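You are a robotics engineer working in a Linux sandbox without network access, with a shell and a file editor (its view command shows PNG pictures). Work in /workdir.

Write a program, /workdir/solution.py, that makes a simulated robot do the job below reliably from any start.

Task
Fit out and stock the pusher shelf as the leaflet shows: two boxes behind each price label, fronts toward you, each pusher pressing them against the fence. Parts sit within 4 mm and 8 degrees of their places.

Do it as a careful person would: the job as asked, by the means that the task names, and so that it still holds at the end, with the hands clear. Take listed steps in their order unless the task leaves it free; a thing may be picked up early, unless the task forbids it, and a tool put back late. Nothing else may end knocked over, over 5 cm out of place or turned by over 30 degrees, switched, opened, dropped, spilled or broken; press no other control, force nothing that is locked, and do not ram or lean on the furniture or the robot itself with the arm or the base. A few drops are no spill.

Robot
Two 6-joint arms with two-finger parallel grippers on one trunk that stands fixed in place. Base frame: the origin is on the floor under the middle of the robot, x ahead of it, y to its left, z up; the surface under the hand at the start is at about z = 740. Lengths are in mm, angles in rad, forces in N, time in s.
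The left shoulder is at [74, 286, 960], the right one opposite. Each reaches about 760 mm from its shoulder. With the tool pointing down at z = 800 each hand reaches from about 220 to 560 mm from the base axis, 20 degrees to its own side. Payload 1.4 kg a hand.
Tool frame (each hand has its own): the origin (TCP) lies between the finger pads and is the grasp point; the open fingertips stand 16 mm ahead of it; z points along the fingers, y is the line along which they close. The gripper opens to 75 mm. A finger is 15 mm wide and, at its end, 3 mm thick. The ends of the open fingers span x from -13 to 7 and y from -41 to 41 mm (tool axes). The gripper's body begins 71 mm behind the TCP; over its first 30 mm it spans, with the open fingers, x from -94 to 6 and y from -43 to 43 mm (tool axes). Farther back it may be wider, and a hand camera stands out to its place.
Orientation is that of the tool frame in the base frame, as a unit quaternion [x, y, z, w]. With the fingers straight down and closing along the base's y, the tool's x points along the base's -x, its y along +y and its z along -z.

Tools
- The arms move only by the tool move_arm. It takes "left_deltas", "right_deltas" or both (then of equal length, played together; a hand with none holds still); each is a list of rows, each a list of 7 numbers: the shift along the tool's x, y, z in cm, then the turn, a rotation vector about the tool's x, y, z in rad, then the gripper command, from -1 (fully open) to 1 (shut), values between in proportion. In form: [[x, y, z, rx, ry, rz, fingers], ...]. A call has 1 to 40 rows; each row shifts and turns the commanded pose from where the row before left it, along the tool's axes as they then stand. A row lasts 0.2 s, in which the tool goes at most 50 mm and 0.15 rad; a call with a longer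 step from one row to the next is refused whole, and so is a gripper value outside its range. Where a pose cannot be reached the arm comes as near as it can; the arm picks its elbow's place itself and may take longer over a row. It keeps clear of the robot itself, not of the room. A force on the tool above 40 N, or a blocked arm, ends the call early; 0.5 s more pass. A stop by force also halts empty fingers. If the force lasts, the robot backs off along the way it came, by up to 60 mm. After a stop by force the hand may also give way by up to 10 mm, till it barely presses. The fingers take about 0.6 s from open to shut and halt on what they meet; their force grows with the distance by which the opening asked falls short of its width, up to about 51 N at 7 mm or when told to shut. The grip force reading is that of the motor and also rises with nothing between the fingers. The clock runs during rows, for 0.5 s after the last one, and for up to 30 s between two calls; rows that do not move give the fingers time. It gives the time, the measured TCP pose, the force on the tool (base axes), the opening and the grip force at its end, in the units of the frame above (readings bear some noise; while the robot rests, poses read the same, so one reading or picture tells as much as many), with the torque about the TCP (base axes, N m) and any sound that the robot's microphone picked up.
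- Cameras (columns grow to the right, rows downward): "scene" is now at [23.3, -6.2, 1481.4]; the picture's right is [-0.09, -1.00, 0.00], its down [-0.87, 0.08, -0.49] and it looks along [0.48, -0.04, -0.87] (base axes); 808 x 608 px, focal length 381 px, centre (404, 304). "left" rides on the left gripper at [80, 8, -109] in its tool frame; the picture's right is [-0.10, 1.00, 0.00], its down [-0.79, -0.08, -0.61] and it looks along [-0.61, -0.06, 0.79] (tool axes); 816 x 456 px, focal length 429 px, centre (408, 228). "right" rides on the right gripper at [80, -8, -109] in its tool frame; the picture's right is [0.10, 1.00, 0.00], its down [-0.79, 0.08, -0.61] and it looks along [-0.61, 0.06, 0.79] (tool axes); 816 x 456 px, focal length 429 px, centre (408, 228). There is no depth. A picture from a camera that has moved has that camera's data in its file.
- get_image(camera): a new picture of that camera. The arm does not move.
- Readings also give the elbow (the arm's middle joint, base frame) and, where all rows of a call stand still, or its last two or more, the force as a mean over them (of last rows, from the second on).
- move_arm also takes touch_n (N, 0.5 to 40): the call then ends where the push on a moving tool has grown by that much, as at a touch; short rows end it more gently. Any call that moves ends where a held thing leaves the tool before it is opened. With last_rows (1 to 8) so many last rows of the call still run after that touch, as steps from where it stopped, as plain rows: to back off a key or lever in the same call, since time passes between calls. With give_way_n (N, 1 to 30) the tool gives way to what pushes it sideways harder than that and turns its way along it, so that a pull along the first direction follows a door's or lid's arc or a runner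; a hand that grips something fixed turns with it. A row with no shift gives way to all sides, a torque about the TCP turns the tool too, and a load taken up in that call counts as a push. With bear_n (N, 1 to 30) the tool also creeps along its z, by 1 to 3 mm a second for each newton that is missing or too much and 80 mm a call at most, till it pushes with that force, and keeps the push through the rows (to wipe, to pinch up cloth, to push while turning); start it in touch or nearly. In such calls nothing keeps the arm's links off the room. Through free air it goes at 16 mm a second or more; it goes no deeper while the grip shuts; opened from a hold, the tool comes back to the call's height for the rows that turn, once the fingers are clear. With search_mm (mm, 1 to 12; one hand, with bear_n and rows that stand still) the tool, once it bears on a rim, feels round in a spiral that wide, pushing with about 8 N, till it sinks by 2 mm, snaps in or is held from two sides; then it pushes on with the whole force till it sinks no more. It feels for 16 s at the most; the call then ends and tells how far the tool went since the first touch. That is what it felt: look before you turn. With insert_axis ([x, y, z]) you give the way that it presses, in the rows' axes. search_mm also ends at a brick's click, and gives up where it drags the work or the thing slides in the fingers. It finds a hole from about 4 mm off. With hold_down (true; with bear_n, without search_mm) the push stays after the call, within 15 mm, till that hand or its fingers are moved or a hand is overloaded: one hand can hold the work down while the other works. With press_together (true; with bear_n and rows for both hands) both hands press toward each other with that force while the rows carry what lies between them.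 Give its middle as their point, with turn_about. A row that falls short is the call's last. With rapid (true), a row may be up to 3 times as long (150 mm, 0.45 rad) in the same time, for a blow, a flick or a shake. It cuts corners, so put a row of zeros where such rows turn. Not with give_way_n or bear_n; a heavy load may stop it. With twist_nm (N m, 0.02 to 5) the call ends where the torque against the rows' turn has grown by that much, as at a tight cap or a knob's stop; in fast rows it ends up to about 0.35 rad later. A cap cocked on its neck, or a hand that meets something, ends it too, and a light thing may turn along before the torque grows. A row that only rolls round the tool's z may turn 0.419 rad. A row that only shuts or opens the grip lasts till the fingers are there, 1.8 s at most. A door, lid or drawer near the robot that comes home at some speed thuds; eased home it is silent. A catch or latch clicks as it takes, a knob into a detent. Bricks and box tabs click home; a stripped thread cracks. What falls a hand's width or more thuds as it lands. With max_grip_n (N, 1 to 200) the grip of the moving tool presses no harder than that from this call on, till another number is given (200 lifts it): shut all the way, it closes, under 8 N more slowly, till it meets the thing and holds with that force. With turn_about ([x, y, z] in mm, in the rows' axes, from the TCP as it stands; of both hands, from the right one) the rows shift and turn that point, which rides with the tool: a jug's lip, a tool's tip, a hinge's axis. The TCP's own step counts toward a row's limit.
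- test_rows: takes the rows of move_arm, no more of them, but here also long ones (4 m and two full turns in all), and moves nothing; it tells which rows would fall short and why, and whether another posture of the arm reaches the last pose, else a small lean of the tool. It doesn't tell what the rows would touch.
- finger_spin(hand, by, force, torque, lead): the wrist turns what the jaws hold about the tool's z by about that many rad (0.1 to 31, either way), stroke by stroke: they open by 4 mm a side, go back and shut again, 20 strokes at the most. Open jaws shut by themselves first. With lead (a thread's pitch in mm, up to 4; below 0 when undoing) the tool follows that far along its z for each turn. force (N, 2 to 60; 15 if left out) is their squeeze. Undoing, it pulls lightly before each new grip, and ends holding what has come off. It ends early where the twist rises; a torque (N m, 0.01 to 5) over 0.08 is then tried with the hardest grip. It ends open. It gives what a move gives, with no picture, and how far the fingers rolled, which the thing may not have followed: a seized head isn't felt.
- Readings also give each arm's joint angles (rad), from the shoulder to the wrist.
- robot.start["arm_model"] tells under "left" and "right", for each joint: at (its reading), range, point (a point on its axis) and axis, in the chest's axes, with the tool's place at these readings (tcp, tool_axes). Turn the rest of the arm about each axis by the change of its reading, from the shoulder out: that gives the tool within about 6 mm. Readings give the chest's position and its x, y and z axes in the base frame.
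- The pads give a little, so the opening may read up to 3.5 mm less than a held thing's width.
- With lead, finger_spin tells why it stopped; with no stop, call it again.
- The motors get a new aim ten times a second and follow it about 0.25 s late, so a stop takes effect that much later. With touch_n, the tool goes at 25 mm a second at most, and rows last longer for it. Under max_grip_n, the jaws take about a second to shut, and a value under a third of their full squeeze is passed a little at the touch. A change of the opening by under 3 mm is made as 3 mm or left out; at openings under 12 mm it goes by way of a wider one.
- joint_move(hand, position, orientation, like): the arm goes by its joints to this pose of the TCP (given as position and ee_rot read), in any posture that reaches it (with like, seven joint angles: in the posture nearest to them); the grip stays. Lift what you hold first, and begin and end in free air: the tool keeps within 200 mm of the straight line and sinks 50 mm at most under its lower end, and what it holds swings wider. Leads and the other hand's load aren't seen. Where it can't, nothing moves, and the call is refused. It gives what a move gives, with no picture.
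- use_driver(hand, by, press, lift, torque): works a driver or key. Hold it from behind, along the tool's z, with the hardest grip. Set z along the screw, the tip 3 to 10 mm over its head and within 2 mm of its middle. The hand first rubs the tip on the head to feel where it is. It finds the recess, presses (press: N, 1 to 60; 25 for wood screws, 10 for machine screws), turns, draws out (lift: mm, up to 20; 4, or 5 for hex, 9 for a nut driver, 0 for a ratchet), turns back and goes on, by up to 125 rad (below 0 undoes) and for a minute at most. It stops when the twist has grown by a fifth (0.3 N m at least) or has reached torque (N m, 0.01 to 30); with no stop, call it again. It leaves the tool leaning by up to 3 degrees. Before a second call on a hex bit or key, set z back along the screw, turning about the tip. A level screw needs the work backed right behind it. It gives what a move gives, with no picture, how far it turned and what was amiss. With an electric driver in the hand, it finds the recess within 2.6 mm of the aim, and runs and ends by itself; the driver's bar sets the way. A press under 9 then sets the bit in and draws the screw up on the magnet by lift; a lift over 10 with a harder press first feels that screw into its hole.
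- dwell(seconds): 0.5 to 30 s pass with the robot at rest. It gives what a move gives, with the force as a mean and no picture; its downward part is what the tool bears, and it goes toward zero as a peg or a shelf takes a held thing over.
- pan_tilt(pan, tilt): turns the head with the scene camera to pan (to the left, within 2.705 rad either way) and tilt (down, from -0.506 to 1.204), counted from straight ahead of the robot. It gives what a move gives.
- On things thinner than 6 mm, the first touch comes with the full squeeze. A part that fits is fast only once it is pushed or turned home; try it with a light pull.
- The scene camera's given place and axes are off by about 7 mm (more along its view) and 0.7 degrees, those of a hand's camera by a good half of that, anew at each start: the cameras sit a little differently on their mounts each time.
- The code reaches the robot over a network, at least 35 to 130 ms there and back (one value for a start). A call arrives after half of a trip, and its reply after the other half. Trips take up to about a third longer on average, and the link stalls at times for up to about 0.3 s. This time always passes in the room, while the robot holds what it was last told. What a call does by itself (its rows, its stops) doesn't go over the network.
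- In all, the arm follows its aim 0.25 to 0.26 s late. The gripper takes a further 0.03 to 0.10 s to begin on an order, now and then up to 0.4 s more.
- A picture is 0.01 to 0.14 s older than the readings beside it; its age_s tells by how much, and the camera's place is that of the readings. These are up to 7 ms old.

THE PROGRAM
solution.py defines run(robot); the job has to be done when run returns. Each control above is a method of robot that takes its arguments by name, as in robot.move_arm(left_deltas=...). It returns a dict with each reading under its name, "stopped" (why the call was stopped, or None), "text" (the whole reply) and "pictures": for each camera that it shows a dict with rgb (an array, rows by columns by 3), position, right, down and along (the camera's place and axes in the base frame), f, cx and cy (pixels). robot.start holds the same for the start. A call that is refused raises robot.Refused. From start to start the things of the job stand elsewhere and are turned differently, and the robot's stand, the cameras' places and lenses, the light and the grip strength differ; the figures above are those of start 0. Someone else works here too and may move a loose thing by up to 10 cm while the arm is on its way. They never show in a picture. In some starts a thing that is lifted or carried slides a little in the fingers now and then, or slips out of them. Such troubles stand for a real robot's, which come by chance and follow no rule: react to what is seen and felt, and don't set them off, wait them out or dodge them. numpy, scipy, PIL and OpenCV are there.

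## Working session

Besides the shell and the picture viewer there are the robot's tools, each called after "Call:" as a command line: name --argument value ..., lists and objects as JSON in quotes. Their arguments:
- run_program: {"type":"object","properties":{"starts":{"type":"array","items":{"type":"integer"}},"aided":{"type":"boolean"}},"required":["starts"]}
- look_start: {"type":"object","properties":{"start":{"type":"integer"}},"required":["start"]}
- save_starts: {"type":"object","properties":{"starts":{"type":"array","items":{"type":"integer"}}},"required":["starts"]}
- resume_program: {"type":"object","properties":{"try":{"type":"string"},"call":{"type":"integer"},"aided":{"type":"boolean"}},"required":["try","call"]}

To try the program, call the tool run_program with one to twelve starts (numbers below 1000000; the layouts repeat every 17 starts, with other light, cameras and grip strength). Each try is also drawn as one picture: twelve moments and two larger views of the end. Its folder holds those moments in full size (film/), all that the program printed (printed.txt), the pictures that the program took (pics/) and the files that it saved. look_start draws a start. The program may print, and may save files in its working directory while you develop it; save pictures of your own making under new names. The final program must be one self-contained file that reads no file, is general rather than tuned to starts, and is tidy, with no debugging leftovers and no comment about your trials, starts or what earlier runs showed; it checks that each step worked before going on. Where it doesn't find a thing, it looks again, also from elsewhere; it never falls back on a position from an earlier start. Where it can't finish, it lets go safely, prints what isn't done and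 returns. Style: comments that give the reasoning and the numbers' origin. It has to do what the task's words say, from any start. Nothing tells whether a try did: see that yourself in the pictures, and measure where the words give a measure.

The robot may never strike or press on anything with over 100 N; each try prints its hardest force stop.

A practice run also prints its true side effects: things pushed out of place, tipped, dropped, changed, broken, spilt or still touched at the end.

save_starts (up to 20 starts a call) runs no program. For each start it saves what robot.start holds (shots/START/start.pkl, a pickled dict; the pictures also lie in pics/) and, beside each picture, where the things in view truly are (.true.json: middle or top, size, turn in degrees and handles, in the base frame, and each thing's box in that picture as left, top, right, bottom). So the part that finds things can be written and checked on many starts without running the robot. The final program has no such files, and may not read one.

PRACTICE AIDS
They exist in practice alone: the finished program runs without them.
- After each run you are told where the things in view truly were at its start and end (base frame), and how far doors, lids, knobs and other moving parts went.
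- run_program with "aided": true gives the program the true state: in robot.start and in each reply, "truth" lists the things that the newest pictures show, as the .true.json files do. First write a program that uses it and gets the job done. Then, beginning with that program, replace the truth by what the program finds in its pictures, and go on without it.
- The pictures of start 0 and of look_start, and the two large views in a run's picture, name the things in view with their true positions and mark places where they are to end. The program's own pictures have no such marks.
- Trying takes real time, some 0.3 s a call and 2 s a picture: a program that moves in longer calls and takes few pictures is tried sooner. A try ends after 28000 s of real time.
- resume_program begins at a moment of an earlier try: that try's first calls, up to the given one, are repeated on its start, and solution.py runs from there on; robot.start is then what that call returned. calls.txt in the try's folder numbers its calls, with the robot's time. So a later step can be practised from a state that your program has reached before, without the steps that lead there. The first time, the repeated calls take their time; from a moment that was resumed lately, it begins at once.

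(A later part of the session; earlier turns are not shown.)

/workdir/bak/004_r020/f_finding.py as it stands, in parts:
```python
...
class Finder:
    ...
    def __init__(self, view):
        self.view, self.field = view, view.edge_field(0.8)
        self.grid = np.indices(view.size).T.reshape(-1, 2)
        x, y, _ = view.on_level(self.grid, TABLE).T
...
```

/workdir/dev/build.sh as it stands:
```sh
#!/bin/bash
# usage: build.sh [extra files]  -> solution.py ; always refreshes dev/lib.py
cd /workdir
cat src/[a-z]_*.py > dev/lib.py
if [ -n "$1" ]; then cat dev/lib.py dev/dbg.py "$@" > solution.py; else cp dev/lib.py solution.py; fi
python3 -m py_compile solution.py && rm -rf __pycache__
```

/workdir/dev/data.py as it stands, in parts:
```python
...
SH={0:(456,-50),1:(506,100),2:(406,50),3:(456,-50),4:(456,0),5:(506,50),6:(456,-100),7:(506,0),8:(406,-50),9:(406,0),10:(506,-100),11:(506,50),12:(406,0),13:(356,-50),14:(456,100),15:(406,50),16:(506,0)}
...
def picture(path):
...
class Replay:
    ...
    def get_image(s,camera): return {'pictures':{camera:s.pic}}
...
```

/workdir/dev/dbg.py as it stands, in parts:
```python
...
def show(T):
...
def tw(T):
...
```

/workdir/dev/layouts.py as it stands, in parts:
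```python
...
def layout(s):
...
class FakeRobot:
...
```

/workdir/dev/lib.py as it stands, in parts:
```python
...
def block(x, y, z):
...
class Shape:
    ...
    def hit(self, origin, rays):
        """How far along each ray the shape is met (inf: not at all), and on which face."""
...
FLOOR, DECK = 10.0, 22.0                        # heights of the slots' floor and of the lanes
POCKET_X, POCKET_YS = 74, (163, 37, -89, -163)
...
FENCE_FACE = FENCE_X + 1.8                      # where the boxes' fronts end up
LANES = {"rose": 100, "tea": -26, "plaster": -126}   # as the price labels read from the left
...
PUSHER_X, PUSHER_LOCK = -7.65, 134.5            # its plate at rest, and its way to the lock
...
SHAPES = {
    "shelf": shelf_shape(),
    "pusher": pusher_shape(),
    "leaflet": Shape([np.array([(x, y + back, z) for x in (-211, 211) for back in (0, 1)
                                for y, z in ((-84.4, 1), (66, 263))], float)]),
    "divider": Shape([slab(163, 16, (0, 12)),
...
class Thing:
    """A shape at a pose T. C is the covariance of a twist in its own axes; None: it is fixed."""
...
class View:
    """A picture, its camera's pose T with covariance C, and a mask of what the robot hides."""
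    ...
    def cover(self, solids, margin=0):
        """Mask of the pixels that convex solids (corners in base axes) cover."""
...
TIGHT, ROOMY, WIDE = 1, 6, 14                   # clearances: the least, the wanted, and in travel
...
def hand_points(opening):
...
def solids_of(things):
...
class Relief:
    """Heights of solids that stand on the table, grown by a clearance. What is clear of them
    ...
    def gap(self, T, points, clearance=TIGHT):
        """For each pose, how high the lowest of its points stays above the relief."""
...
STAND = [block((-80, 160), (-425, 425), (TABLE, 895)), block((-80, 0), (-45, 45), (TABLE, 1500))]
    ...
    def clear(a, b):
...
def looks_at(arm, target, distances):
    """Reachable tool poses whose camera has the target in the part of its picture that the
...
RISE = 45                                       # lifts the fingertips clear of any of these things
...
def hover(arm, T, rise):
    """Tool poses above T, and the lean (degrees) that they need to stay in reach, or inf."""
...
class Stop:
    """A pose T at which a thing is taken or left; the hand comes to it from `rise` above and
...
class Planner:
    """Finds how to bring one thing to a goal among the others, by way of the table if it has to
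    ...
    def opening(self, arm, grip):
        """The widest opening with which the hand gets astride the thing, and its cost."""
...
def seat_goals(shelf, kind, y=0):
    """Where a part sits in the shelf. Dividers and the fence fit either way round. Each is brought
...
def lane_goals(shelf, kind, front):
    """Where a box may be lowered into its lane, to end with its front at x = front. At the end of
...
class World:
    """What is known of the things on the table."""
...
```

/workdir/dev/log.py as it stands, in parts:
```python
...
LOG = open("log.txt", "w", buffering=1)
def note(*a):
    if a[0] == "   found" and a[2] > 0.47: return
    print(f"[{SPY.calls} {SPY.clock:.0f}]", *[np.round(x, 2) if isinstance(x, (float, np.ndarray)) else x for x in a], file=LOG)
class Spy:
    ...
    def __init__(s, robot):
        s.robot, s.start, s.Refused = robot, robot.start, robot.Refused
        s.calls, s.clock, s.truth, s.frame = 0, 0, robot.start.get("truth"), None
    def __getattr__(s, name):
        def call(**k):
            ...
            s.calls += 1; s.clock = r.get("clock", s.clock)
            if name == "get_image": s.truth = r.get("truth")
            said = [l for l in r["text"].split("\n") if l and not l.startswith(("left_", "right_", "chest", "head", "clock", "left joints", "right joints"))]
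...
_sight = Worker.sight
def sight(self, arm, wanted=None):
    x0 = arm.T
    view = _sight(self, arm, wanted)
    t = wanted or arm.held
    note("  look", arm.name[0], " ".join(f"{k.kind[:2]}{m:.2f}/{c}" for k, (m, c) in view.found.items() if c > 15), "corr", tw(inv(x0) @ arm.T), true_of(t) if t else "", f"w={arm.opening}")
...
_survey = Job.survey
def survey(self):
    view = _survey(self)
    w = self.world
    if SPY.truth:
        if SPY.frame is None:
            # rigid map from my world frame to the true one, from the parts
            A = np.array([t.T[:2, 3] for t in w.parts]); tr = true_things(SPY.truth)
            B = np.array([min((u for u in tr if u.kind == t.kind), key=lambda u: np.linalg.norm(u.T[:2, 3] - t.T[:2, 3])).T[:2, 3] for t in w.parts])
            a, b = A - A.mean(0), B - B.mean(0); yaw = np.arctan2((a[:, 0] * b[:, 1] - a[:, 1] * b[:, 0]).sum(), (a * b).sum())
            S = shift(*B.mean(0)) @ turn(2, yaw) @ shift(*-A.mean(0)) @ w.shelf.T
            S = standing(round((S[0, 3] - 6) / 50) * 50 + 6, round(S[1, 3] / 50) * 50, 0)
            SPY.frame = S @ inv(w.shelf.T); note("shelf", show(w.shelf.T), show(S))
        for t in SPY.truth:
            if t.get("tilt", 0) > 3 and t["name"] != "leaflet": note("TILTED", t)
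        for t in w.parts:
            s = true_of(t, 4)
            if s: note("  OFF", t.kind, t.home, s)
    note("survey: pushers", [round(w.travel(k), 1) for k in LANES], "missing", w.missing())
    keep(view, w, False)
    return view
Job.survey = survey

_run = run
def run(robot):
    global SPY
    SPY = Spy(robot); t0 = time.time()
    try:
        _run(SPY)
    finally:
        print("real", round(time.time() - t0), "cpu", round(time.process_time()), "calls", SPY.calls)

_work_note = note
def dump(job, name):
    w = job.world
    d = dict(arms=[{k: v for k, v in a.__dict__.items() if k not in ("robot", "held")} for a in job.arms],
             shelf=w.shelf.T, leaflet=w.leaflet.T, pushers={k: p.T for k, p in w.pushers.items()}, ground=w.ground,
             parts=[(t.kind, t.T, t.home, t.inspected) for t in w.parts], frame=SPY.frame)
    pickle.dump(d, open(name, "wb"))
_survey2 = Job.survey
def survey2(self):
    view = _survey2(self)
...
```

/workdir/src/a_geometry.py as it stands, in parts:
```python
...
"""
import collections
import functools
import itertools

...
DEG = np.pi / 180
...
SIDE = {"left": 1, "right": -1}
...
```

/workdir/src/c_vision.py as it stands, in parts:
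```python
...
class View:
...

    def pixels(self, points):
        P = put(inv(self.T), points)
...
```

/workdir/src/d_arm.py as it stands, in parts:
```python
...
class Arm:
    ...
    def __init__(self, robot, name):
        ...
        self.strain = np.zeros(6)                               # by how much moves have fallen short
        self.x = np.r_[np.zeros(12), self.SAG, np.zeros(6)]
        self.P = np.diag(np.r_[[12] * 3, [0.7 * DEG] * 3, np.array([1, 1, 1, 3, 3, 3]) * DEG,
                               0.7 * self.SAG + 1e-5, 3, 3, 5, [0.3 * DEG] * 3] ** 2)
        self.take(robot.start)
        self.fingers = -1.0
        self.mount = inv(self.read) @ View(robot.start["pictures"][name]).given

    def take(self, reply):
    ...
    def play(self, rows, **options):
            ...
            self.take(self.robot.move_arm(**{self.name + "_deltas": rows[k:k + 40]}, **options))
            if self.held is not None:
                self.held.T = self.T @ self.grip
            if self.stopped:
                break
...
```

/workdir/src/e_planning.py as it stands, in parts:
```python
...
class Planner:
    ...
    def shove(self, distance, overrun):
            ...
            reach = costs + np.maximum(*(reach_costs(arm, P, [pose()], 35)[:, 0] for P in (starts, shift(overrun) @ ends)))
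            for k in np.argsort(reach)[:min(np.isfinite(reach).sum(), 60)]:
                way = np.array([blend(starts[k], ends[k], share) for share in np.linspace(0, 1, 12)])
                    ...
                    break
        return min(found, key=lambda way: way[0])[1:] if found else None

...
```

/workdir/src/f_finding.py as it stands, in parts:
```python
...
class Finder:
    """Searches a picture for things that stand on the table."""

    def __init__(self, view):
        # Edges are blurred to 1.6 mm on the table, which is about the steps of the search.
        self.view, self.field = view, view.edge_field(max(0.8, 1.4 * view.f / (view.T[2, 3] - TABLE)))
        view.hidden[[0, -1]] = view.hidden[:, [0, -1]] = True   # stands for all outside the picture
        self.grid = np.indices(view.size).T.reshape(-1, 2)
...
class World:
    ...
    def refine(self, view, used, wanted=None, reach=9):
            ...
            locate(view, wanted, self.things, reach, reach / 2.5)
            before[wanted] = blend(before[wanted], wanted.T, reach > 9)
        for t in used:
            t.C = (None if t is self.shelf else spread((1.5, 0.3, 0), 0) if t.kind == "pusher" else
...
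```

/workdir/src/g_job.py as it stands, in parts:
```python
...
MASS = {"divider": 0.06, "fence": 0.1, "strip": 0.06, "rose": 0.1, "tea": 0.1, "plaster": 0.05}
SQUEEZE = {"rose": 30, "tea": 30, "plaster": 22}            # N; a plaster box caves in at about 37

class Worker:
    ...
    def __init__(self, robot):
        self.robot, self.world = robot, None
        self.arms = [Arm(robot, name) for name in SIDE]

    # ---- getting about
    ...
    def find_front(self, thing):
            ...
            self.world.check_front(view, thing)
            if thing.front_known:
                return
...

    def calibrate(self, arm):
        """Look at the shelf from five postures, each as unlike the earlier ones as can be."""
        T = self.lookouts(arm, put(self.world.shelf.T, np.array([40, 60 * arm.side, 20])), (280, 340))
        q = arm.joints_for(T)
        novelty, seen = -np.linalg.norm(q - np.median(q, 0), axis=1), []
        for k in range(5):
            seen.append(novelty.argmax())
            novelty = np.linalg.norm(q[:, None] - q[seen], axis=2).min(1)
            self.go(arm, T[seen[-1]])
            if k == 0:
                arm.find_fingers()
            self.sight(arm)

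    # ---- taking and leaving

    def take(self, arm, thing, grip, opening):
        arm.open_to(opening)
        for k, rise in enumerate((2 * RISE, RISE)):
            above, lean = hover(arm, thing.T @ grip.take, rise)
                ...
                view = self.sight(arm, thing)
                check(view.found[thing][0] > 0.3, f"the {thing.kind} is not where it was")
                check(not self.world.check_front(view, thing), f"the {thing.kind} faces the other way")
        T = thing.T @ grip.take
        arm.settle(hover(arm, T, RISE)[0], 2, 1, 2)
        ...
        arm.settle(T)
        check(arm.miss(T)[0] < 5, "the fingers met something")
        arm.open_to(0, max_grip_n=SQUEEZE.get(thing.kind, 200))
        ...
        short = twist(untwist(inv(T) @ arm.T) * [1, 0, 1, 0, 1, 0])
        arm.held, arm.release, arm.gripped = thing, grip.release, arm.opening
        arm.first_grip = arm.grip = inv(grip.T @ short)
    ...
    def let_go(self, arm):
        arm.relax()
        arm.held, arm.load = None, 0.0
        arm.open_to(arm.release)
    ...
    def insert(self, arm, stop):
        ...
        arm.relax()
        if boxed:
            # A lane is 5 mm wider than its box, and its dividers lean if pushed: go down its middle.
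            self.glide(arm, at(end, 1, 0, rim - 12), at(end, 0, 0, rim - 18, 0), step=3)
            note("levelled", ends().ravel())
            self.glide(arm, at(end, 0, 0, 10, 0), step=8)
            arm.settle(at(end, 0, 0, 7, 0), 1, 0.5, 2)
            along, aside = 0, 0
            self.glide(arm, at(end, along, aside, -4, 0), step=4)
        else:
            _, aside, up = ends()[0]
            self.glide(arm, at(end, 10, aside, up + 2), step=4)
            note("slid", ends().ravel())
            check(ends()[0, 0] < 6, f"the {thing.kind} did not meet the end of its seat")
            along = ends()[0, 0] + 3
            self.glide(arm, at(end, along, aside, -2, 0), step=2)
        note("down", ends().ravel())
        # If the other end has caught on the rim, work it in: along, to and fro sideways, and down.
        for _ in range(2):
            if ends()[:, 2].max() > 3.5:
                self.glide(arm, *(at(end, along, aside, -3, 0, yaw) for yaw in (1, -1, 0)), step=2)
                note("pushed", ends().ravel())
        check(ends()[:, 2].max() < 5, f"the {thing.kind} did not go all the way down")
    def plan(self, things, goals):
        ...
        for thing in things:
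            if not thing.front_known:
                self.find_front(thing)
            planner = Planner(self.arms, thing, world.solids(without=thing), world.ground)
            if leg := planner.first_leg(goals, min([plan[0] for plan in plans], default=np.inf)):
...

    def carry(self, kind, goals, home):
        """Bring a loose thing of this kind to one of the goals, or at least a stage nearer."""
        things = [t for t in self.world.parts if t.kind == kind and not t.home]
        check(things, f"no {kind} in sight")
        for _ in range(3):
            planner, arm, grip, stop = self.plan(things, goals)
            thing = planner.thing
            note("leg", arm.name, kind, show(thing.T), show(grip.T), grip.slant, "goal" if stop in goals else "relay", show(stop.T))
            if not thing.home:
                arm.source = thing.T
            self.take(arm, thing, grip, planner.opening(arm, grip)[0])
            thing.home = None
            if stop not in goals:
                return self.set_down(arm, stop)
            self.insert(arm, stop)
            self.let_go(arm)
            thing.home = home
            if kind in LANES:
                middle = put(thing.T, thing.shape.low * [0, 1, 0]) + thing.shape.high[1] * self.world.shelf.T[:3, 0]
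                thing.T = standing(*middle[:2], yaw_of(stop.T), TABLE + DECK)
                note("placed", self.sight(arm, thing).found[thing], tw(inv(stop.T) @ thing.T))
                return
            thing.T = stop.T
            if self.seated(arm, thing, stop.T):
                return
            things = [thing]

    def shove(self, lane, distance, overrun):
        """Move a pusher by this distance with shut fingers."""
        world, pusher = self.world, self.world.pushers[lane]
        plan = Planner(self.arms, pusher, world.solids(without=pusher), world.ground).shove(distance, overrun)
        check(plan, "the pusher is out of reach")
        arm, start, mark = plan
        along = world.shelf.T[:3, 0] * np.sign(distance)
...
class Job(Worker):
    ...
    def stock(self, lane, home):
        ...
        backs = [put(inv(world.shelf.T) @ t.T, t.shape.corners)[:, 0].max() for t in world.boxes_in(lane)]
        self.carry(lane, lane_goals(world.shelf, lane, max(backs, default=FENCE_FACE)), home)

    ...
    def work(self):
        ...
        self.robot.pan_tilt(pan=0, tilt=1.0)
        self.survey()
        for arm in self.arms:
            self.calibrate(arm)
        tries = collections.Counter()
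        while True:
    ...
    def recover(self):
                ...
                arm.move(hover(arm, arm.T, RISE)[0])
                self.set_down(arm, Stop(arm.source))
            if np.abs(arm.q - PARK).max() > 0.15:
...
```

View /tmp/a.png

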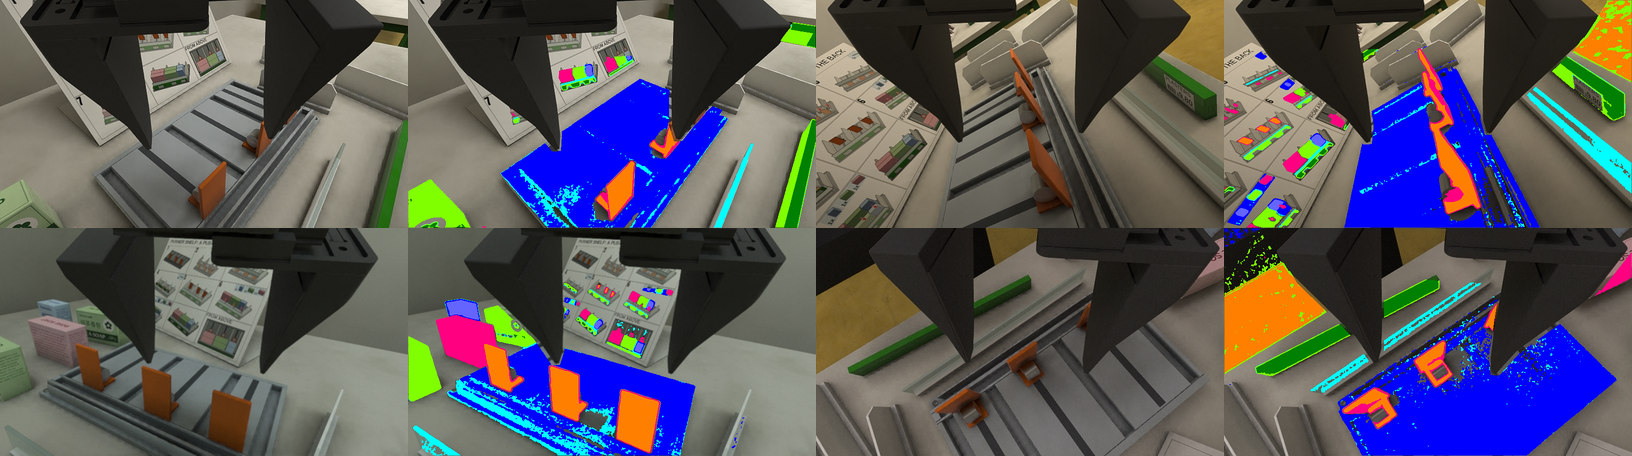

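```bash
cd /workdir; python3 - <<'E'
def sub(f,a,b,n=1):
    s=open(f).read(); assert s.count(a)>=1,(f,a); open(f,'w').write(s.replace(a,b) if n==0 else s.replace(a,b,n))
f='src/f_finding.py'
sub(f,'''        # Edges are blurred to 1.6 mm on the table, which is about the steps of the search.
        self.view, self.field = view, view.edge_field(max(0.8, 1.4 * view.f / (view.T[2, 3] - TABLE)))
''','''        self.view, self.field = view, view.edge_field(0.8)
''')
sub(f,'"""Searches a picture for things that stand on the table."""','"""Searches a picture, of about 2 mm a pixel, for things that stand on the table."""')
sub(f,'''            before[wanted] = blend(before[wanted], wanted.T, reach > 9)
''','''            before[wanted] = wanted.T if reach > 9 else before[wanted]
''')
sub('src/a_geometry.py','import collections\n','import collections\nimport copy\n')
sub('src/c_vision.py','''    def pixels(self, points):''','''    def halved(self):
        half = copy.copy(self)
        half.image = cv2.resize(self.image, None, fx=0.5, fy=0.5, interpolation=cv2.INTER_AREA)
        half.f, half.centre, half.size = self.f / 2, self.centre / 2 - 0.25, self.size // 2
        half.hidden = self.hidden[::2, ::2].copy()
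        return half

    def pixels(self, points):''')

f='src/g_job.py'
s=open(f).read()
a=s.index('    def sight(self'); b=s.index('    def calibrate')
s=s[:a]+'''    def sight(self, arm, wanted=None, reach=9):
        """Take a hand picture and learn from it. The view's `found` tells each thing's match and
        number of points."""
        world, view = self.world, arm.look()
        used = [t for t in world.things if t is not arm.held and t is not world.leaflet]
        if np.sqrt(np.diag(view.C))[3:].max() > DEG:
            aim_camera(view, used, world.things, 75, np.arange(-9, 10, 3))
        view.found = world.refine(view, used, wanted, reach)
        match, counts = np.array(list(view.found.values())).T
        if counts.sum() > 80 and match @ counts / counts.sum() > 0.33:
            arm.learn(view)
        if arm.held:
            arm.check_grip(view)
        return view

    def lookouts(self, arm, target, distances):
        """Tool poses, well above everything and within the table's width (there are walls beyond),
        from which the hand's camera sees the target."""
        T = looks_at(arm, target, distances)
        T = T[self.world.within(T[:, :3, 3], -400, 400, 560)]
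        return T[Relief(self.world.solids()).gap(T, hand_points(75)[::3], WIDE) > 60]

    def nearer_arm(self, point):
        return self.arms[int(point[1] < 0)]

    def side_views(self, arm, thing):
        """Hand pictures of a thing, one after another, from about 35 degrees beside it and with as
        much of it in sight as can be."""
        T = self.lookouts(arm, put(thing.T, thing.shape.high * [0, 0, 0.5]), (260, 330))
        cameras = T @ arm.mount
        eyes = put(inv(thing.T), cameras[:, :3, 3])
        costs = np.abs(np.abs(eyes[:, 1]) / np.linalg.norm(eyes, axis=1) - 0.6) + np.abs(eyes[:, 0]) / 1000
        costs += np.linalg.norm(arm.joints_for(T) - arm.q, axis=1) / 20
        points = put(thing.T, block(*np.linspace(thing.shape.low, thing.shape.high, 3).T))
        P = put_all(inv(cameras), points)
        costs += (np.abs(P[..., :2] / P[..., 2:] - FREE_SIGHT[0]) > FREE_SIGHT[1]).any(2).mean(1)
        others = [t for t in self.world.things if t is not thing]
        for k in np.argsort(costs)[:40]:
            depths = [t.shape.hit(put(inv(t.T), cameras[k, :3, 3]), (points - cameras[k, :3, 3]) @ t.T[:3, :3])[0]
                      for t in others]
            costs[k] += (np.min(depths, 0) < 1).mean() - 1
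        for _ in range(min(len(T), 3)):
            k = costs.argmin()
            costs += 2 * (np.linalg.norm(eyes - eyes[k], axis=1) < 120)
            self.go(arm, T[k])
            yield self.sight(arm, None if thing.home else thing, 25)

    def inspect(self, thing):
        """Confirm where a loose thing stands and which way it faces."""
        thing.inspected = any(view.found[thing][0] > 0.42 and self.world.check_front(view, thing)
                              for view in self.side_views(self.nearer_arm(thing.T[:3, 3]), thing))
        if thing.inspected:
            self.world.note_ground(thing)
        return thing.inspected

    def search_around(self, point):
        """Look down on a point of the table with a hand's camera, for the parts that are missing."""
        arm = self.nearer_arm(point)
        T = self.lookouts(arm, point, (380, 440))
        if len(T):
            self.go(arm, T[(T @ arm.mount)[:, 2, 3].argmax()])
            self.world.find_missing(Finder(self.sight(arm).halved()))

    def account_for_parts(self):
        """Make sure of every loose part: one that is overlooked could be run into."""
        world = self.world
        places = list(put(world.shelf.T, block((-100, 120), (0, 230, -230, 440, -440), [0])))
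        for _ in range(40):
            unsure = [t for t in world.parts if not (t.home or t.inspected)]
            if unsure:
                thing = max(unsure, key=lambda t: t.T[1, 3])
                if not self.inspect(thing):
                    note("   NOT THERE", thing.kind, show(thing.T))
                    world.parts.remove(thing)
                    places.insert(0, thing.T[:3, 3])
            elif world.missing() and places:
                self.search_around(places.pop(0))
        check(not world.missing(), "not found standing on the table: " + ", ".join(world.missing()))

    def seated(self, arm, thing, seat):
        """Whether a part that has just been let go sits in its seat, the right way round."""
        for view in self.side_views(arm, thing):
            thing.T = seat
            if verdict := seating(view, thing, self.world.things, SEATS[thing.kind][0]):
                return verdict > 0 and self.world.check_front(view, thing) >= 0
        raise Trouble(f"the {thing.kind} is not to be seen in its seat")

'''+s[b:]
s=s.replace('''                check(view.found[thing][0] > 0.3, f"the {thing.kind} is not where it was")
                check(not self.world.check_front(view, thing), f"the {thing.kind} faces the other way")
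''','''                check(view.found[thing][0] > least, f"the {thing.kind} is not where it was")
''').replace("for k, rise in enumerate((2 * RISE, RISE)):","for rise, least in ((2 * RISE, 0.2), (RISE, 0.33)):")
s=s.replace('''        check(arm.miss(T)[0] < 5, "the fingers met something")''','''        note("   at grip", tw(inv(arm.T) @ T), arm.room(T))
        check(arm.miss(T)[0] < 5, "the fingers met something")''')
a=s.index('''        arm.relax()
        if boxed:'''); b=s.index('''        note("down"''')
s=s[:a]+'''        if boxed:
            # A lane is 5 mm wider than its box, and its dividers lean if pushed: go down its middle.
            arm.relax()
            self.glide(arm, at(end, 1, 0, rim - 12), at(end, 0, 0, rim - 18, 0), step=3)
            note("levelled", ends().ravel())
            self.glide(arm, at(end, 0, 0, 10, 0), step=8)
            if arm.room(shift(z=10) @ stop.end @ hand) > 0.05:
                goal = stop.end
                self.glide(arm, at(end, 0, 0, 9, 0), step=6)
            arm.settle(at(end, 0, 0, 7, 0), 1, 0.5, 2)
            along, aside = 0, 0
            self.glide(arm, at(end, along, aside, -4, 0), step=4)
        else:
            # The end stays pressed down meanwhile, or it climbs the wall that it is pushed against.
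            aside = ends()[0, 1]
            self.glide(arm, at(end, 10, aside, rim - 12), step=4)
            note("slid", ends().ravel())
            check(ends()[0, 0] < 6, f"the {thing.kind} did not meet the end of its seat")
            along = ends()[0, 0] + 2
            self.glide(arm, at(end, along, aside, -2, 0), step=2)
'''+s[b:]
s=s.replace('''            if not thing.front_known:
                self.find_front(thing)
''','')
a=s.index('    def carry(self'); b=s.index('    def shove(self')
s=s[:a]+'''    def carry(self, kind, goals, home):
        """Bring a loose thing of this kind to one of the goals, or at least a stage nearer."""
        things = [t for t in self.world.parts if t.kind == kind and not t.home]
        for _ in range(3):
            planner, arm, grip, stop = self.plan(things, goals)
            thing = planner.thing
            note("leg", arm.name, kind, show(thing.T), show(grip.T), grip.slant, "goal" if stop in goals else "relay", show(stop.T))
            if not thing.home:
                self.source = thing.T
            try:
                self.take(arm, thing, grip, planner.opening(arm, grip)[0])
                thing.home = None
                if stop not in goals:
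                    return self.set_down(arm, stop)
                self.insert(arm, stop)
            except Trouble:
                thing.inspected = False
                arm.mishaps[grip] += 1
                raise
            self.let_go(arm)
            thing.home = home
            if kind in LANES:
                middle = put(thing.T, thing.shape.low * [0, 1, 0]) + thing.shape.high[1] * self.world.shelf.T[:3, 0]
                thing.T = standing(*middle[:2], yaw_of(stop.T), TABLE + DECK)
                view = self.sight(arm, thing)
                note("placed", view.found[thing], tw(inv(stop.end) @ thing.T))
                return
            thing.T = stop.T
            if self.seated(arm, thing, stop.T):
                return
            things = [thing]

'''+s[b:]
s=s.replace('''        self.carry(lane, lane_goals(world.shelf, lane, max(backs, default=FENCE_FACE)), home)''','''        # The fingers pass above the fence, but need 14 mm between two boxes.
        self.carry(lane, lane_goals(world.shelf, lane, max(backs, default=FENCE_FACE - 11) + 14), home)''')
s=s.replace('''        self.robot, self.world = robot, None
''','''        self.robot, self.world = robot, None
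        self.source = None                      # where the thing in hand was taken from the table
''').replace("Stop(arm.source)","Stop(self.source)")
s=s.replace('''            self.survey()
            steps = self.steps_left()
''','''            self.survey()
            self.account_for_parts()
            steps = self.steps_left()
''')
s=s.replace('''SQUEEZE = {''','''FREE_SIGHT = (0, -0.25), (0.9, 0.25)            # middle and half size of a hand picture's part without fingers
SQUEEZE = {''')
open(f,'w').write(s)

f='dev/log.py'
s=open(f).read()
s=s.replace('''def sight(self, arm, wanted=None):
    x0 = arm.T
    view = _sight(self, arm, wanted)
''','''def sight(self, arm, wanted=None, reach=9):
    x0 = arm.T
    w = self.world; before = [(t.kind, t.T, t.home, t.inspected) for t in w.things]; state = {k: v for k, v in arm.__dict__.items() if k not in ("robot", "held", "mishaps")}
    view = _sight(self, arm, wanted, reach)
    pickle.dump(dict(call=SPY.calls, pic=SPY.pics, before=before, after=[t.T for t in w.things], arm=state, T=view.T, C=view.C, truth=SPY.truth, frame=SPY.frame, reach=reach, bias_pic=SPY.bias_pic,
                     wanted=w.things.index(wanted) if wanted else None, held=w.things.index(arm.held) if arm.held else None), LOOKS); LOOKS.flush()
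''').replace('''def note(*a):
''','''LOOKS = open("looks.pkl", "wb")
def note(*a):
    if a[0] == "   bias": SPY.bias_pic = SPY.pics
''').replace('''        s.calls, s.clock,''','''        s.pics = s.bias_pic = 0
        s.calls, s.clock,''').replace('''            if name == "get_image": s.truth = r.get("truth")''','''            if name == "get_image": s.truth = r.get("truth"); s.pics += 1''')
s=s.replace('''if k not in ("robot", "held")} for a in job.arms''','''if k not in ("robot", "held", "mishaps")} for a in job.arms''')
s=s.replace('''if a[0] == "   found" and a[2] > 0.47: return''','''if a[0] == "   found" and a[2] > 0.5: return''')
open(f,'w').write(s)
E
sed -i 's/front_known/inspected/' dev/*.py; dev/build.sh dev/log.py; grep -n "^    def relax" -B3 -A6 src/d_arm.py | head -5; ls runs/020_start35/pics | sed -n 5,20p | tr '\n' ' '
```

```text
185-        self.strain = np.zeros(6) if stopped else self.strain + untwist(inv(self.read) @ readings[-1])
186-        return stopped
187-
188:    def relax(self):
189-        """Take back what the moves since the last `settle` have fallen short by, so that the tool
000_scene.json 000_scene.png 005_scene.json 005_scene.png 008_left.json 008_left.png 009_left.json 009_left.png 012_left.json 012_left.png 015_left.json 015_left.png 018_left.json 018_left.png 021_left.json 021_left.png 
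```

```bash
cd /workdir; python3 - <<'E'
def sub(f,a,b,n=1):
    s=open(f).read(); assert s.count(a)>=1,(f,a); open(f,'w').write(s.replace(a,b) if n==0 else s.replace(a,b,n))
f='src/d_arm.py'
sub(f,'''        self.x = np.r_[np.zeros(12), self.SAG, np.zeros(6)]
        self.P = np.diag(np.r_[[12] * 3, [0.7 * DEG] * 3, np.array([1, 1, 1, 3, 3, 3]) * DEG,
                               0.7 * self.SAG + 1e-5, 3, 3, 5, [0.3 * DEG] * 3] ** 2)
        self.take(robot.start)
        self.fingers = -1.0
        self.mount = inv(self.read) @ View(robot.start["pictures"][name]).given
''','''        self.forget()
        self.take(robot.start)
        self.fingers = -1.0
        self.mount = inv(self.read) @ View(robot.start["pictures"][name]).given

    def forget(self):
        """Start from the errors that the robot's description leads one to expect."""
        self.calibrated = False
        self.x = np.r_[np.zeros(12), self.SAG, np.zeros(6)]
        self.P = np.diag(np.r_[[12] * 3, [0.7 * DEG] * 3, np.array([1, 1, 1, 3, 3, 3]) * DEG,
                               0.7 * self.SAG + 1e-5, 3, 3, 5, [0.3 * DEG] * 3] ** 2)
''')
sub(f,'''            if self.held is not None:
                self.held.T = self.T @ self.grip
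''','''            if thing := self.held:
                thing.T = self.T @ self.grip
                if self.opening < 0.5 * self.width - 0.4:
                    self.held, self.load = None, 0.0
                    thing.T = standing(*thing.T[:2, 3], yaw_of(thing.T))
                    thing.home, thing.inspected = None, False
                    raise Trouble(f"the {thing.kind} has slipped out of the fingers")
''')
f='src/g_job.py'
sub(f,"arm.held, arm.release, arm.gripped = thing, grip.release, arm.opening","arm.held, arm.release, arm.width = thing, grip.release, grip.width")
sub(f,"FREE_SIGHT = (0, -0.25), (0.9, 0.25) ","FREE_SIGHT = (0, -0.27), (0.9, 0.25) ")
sub(f,'''        if counts.sum() > 80 and match @ counts / counts.sum() > 0.33:
''','''        view.matched = counts.sum() > 80 and match @ counts / counts.sum() > 0.33
        if view.matched:
''')
s=open(f).read()
a=s.index('    def calibrate'); b=s.index('    # ---- taking and leaving')
s=s[:a]+'''    def calibrate(self, arm):
        """Look at the shelf from five postures, each as unlike the earlier ones as can be."""
        T = self.lookouts(arm, put(self.world.shelf.T, np.array([40, 60 * arm.side, 20])), (280, 340))
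        q = arm.joints_for(T)
        novelty, seen, matches = -np.linalg.norm(q - np.median(q, 0), axis=1), [], 0
        for k in range(5):
            seen.append(novelty.argmax())
            novelty = np.linalg.norm(q[:, None] - q[seen], axis=2).min(1)
            self.go(arm, T[seen[-1]])
            if k == 0:
                note("   fingers", arm.find_fingers())
            matches += self.sight(arm).matched
        arm.calibrated = matches >= 4
        if not arm.calibrated:
            arm.forget()
            raise Trouble(f"the {arm.name} hand's pictures don't fit the shelf")

'''+s[b:]
a=s.index('    def survey(self')
s=s[:a]+'''    def survey(self):
        self.park(self.arms)
        view = View(self.robot.get_image(camera="scene")["pictures"]["scene"])
        view.hidden = view.cover(STAND[:1] + [s for arm in self.arms for s in arm.solids()], 3)
        finder = Finder(view)
        self.world = self.world or World(finder)
        self.world.survey(finder)
        return view

    def find_shelf(self):
        """The first look. With the head straight and tilted by 1 rad, the whole table is in view."""
        for arm in self.arms:
            arm.swing(PARK)
        for pan, tilt in ((0, 1.0), (0.2, 0.85), (-0.2, 0.85), (0, 1.15), (0, 0.7)):
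            self.robot.pan_tilt(pan=pan, tilt=tilt)
            with contextlib.suppress(Trouble):
                self.survey()
                break
        check(self.world, "the shelf and its leaflet are not in sight")
        self.robot.pan_tilt(pan=0, tilt=1.0)

    def look_round(self):
        for arm in self.arms:
            if not arm.calibrated:
                self.calibrate(arm)
        self.survey()
        self.account_for_parts()

    def recover(self):
        """Put back what a hand holds, and lift the hands clear."""
        for arm in self.arms:
            if arm.held:
                arm.relax()
                arm.move(hover(arm, arm.T, RISE)[0])
                self.set_down(arm, Stop(self.source))
            elif np.abs(arm.q - PARK).max() > 0.15:
                arm.relax()
                arm.open_to(max(arm.opening + 10, 20))
                arm.move(hover(arm, arm.T, RISE)[0])

    def attempt(self, name, action):
        """Whether an action has worked. After trouble, the hands are made free for the next one."""
        for k in range(4):
            try:
                self.recover() if k else action()
                return k == 0
            except (Trouble, self.robot.Refused) as trouble:
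                print(f"{name}: {trouble}")
        return False

    def work(self):
        """Each round looks afresh and takes the first step that is not done, so a step that has
        failed is tried again."""
        self.find_shelf()
        tries = collections.Counter()
        while max(tries.values(), default=0) < 10 and not any(arm.held for arm in self.arms):
            if not self.attempt("looking round", self.look_round):
                tries["looking round"] += 3
            elif steps := self.steps_left():
                name, step = next(iter(steps.items()))
                note("STEP", name)
                tries[name] += 1
                self.attempt(name, step)
            else:
                return


def run(robot):
    job = Job(robot)
    try:
        job.work()
        job.park(job.arms)
    except (Trouble, robot.Refused) as trouble:
        print(f"Stopped: {trouble}")
    left = job.steps_left() if job.world else ["everything"]
    print("Not done: " + ", ".join(left) if left else "The shelf is fitted out and stocked.")
'''
open(f,'w').write(s)
sub('src/a_geometry.py','import copy\n','import contextlib\nimport copy\n')
E
dev/build.sh dev/log.py; cat > dev/reltest.py <<'E'
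exec(open('/workdir/dev/data.py').read())
r=FakeRobot(1); arms=[Arm(r,n) for n in SIDE]
for X,yc in sorted(set(SH.values())):
  if X<456: continue
  out=[]
  for dx,back in((5,14),(5,22),(12,14),(5,30)):
    shelf=Thing('shelf',standing(X+dx,yc,0)); ps={k:Thing('pusher',shelf.T@shift(PUSHER_X+PUSHER_LOCK,y)) for k,y in LANES.items()}
    parts=[Thing('divider',shelf.T@standing(POCKET_X,y,0,FLOOR)) for y in POCKET_YS]+[Thing('fence',seat_goals(shelf,'fence')[0].T)]
    for k,y in LANES.items():
        h=SHAPES[k].high[1]
        parts+=[Thing(k,shelf.T@standing(x,y,-np.pi/2,DECK)) for x in (FENCE_FACE+3+h,FENCE_FACE+3+3*h+back)]
    s=''
    for k,p in ps.items():
        w=Planner(arms,p,solids_of([shelf]+parts+[u for u in ps.values() if u is not p])+STAND,None).shove(-10,-25)
        s+=f"{w[0].name[0]}{(inv(p.T)@w[1])[0,3]:.0f}/{np.degrees(np.arccos(-w[1][2,2])):.0f} " if w else 'NONE '
    out.append(s)
  print(X,yc,' | '.join(out))
E
OMP_NUM_THREADS=1 python3 dev/reltest.py
```

```text
456 -100 l19/36 r16/31 r16/17  | l19/36 r16/31 r16/17  | l19/36 r17/33 r16/31  | l19/36 r16/31 r16/17 
456 -50 l17/33 r17/33 r16/31  | l17/33 r17/33 r16/31  | l17/33 r17/33 r16/31  | l17/33 r17/33 r16/31 
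456 0 l17/33 r17/33 r16/31  | l17/33 r17/33 r16/31  | l17/33 r19/31 r17/33  | l17/33 r17/33 r16/31 
456 100 l16/31 l17/33 r17/33  | l16/31 l17/33 r17/33  | l16/31 l17/33 r19/36  | l16/31 l17/33 r17/33 
506 -100 l25/45 r19/31 r19/26  | l22/38 r19/31 r19/26  | l27/45 r19/31 r19/26  | NONE r21/36 r21/31 
506 0 l19/31 r22/40 r19/31  | l19/31 r22/40 r19/31  | l22/40 r22/38 r19/31  | l21/36 NONE r27/45 
506 50 l19/28 l22/40 r22/40  | l19/28 l22/40 r19/31  | l19/31 l22/38 r22/40  | l19/28 NONE r27/45 
506 100 l19/26 l22/40 r22/40  | l19/26 l22/40 NONE  | l19/26 l22/40 r22/40  | l19/28 l21/36 NONE 
```

```bash
cd /workdir; python3 - <<'E'
f='src/e_planning.py'
s=open(f).read()
a=s.index('''            for k in np.argsort(reach)[:min(np.isfinite(reach).sum(), 60)]:'''); b=s.index('        return min(found, key=lambda way: way[0])[1:] if found else None')
s=s[:a]+'''            for k in np.argsort(reach)[:min(np.isfinite(reach).sum(), 150)]:
                way = np.array([blend(starts[k], ends[k], share) for share in np.linspace(0, 1, 12)])
                if self.others.gap(way, points, ROOMY).min() > 4:
                    found.append((reach[k], arm, starts[k], ends[k]))
                    break
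                if self.others.gap(way, points).min() > 1:
                    found.append((reach[k] + 5, arm, starts[k], ends[k]))
'''+s[b:]
open(f,'w').write(s)
E
dev/build.sh dev/log.py; OMP_NUM_THREADS=1 python3 dev/reltest.py | tail -4; cat > /tmp/t.py <<'E'
exec(open('/workdir/dev/data.py').read())
ims=[]
for s in range(17):
    pic=picture(f'/workdir/shots/{s}/pics/000_scene.png'); v=View(pic)
    lf=[t for t in layout(s) if t['name']=='leaflet']
    if not lf: continue
    T=standing(*lf[0]['centre'][:2],lf[0]['yaw']*DEG)
    src=v.pixels(put(T,np.array([(-211,66,263),(211,66,263),(211,-84.4,1),(-211,-84.4,1)])))
    M=cv2.getPerspectiveTransform(src.astype(np.float32),np.float32([(0,0),(300,0),(300,215),(0,215)]))
    ims.append(Image.fromarray(cv2.warpPerspective(v.rgb,M,(300,215),flags=cv2.INTER_CUBIC)[130:]))
mont(ims,cols=4,scale=1)
E
OMP_NUM_THREADS=1 python3 /tmp/t.py
```

```text
506 -100 l25/45 r19/31 r19/26  | l22/38 r19/31 r19/26  | l27/45 r19/31 r19/26  | l27/45 r21/36 r21/31 
506 0 l19/31 r22/40 r19/31  | l19/31 r22/40 r19/31  | l22/40 r22/38 r19/31  | l21/36 r22/40 r27/45 
506 50 l19/28 l22/40 r22/40  | l19/28 l22/40 r19/31  | l19/31 l22/38 r22/40  | l19/28 l22/40 r27/45 
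506 100 l19/26 l22/40 r22/40  | l19/26 l22/40 r22/40  | l19/26 l22/40 r22/40  | l19/28 l21/36 r23/50 
```

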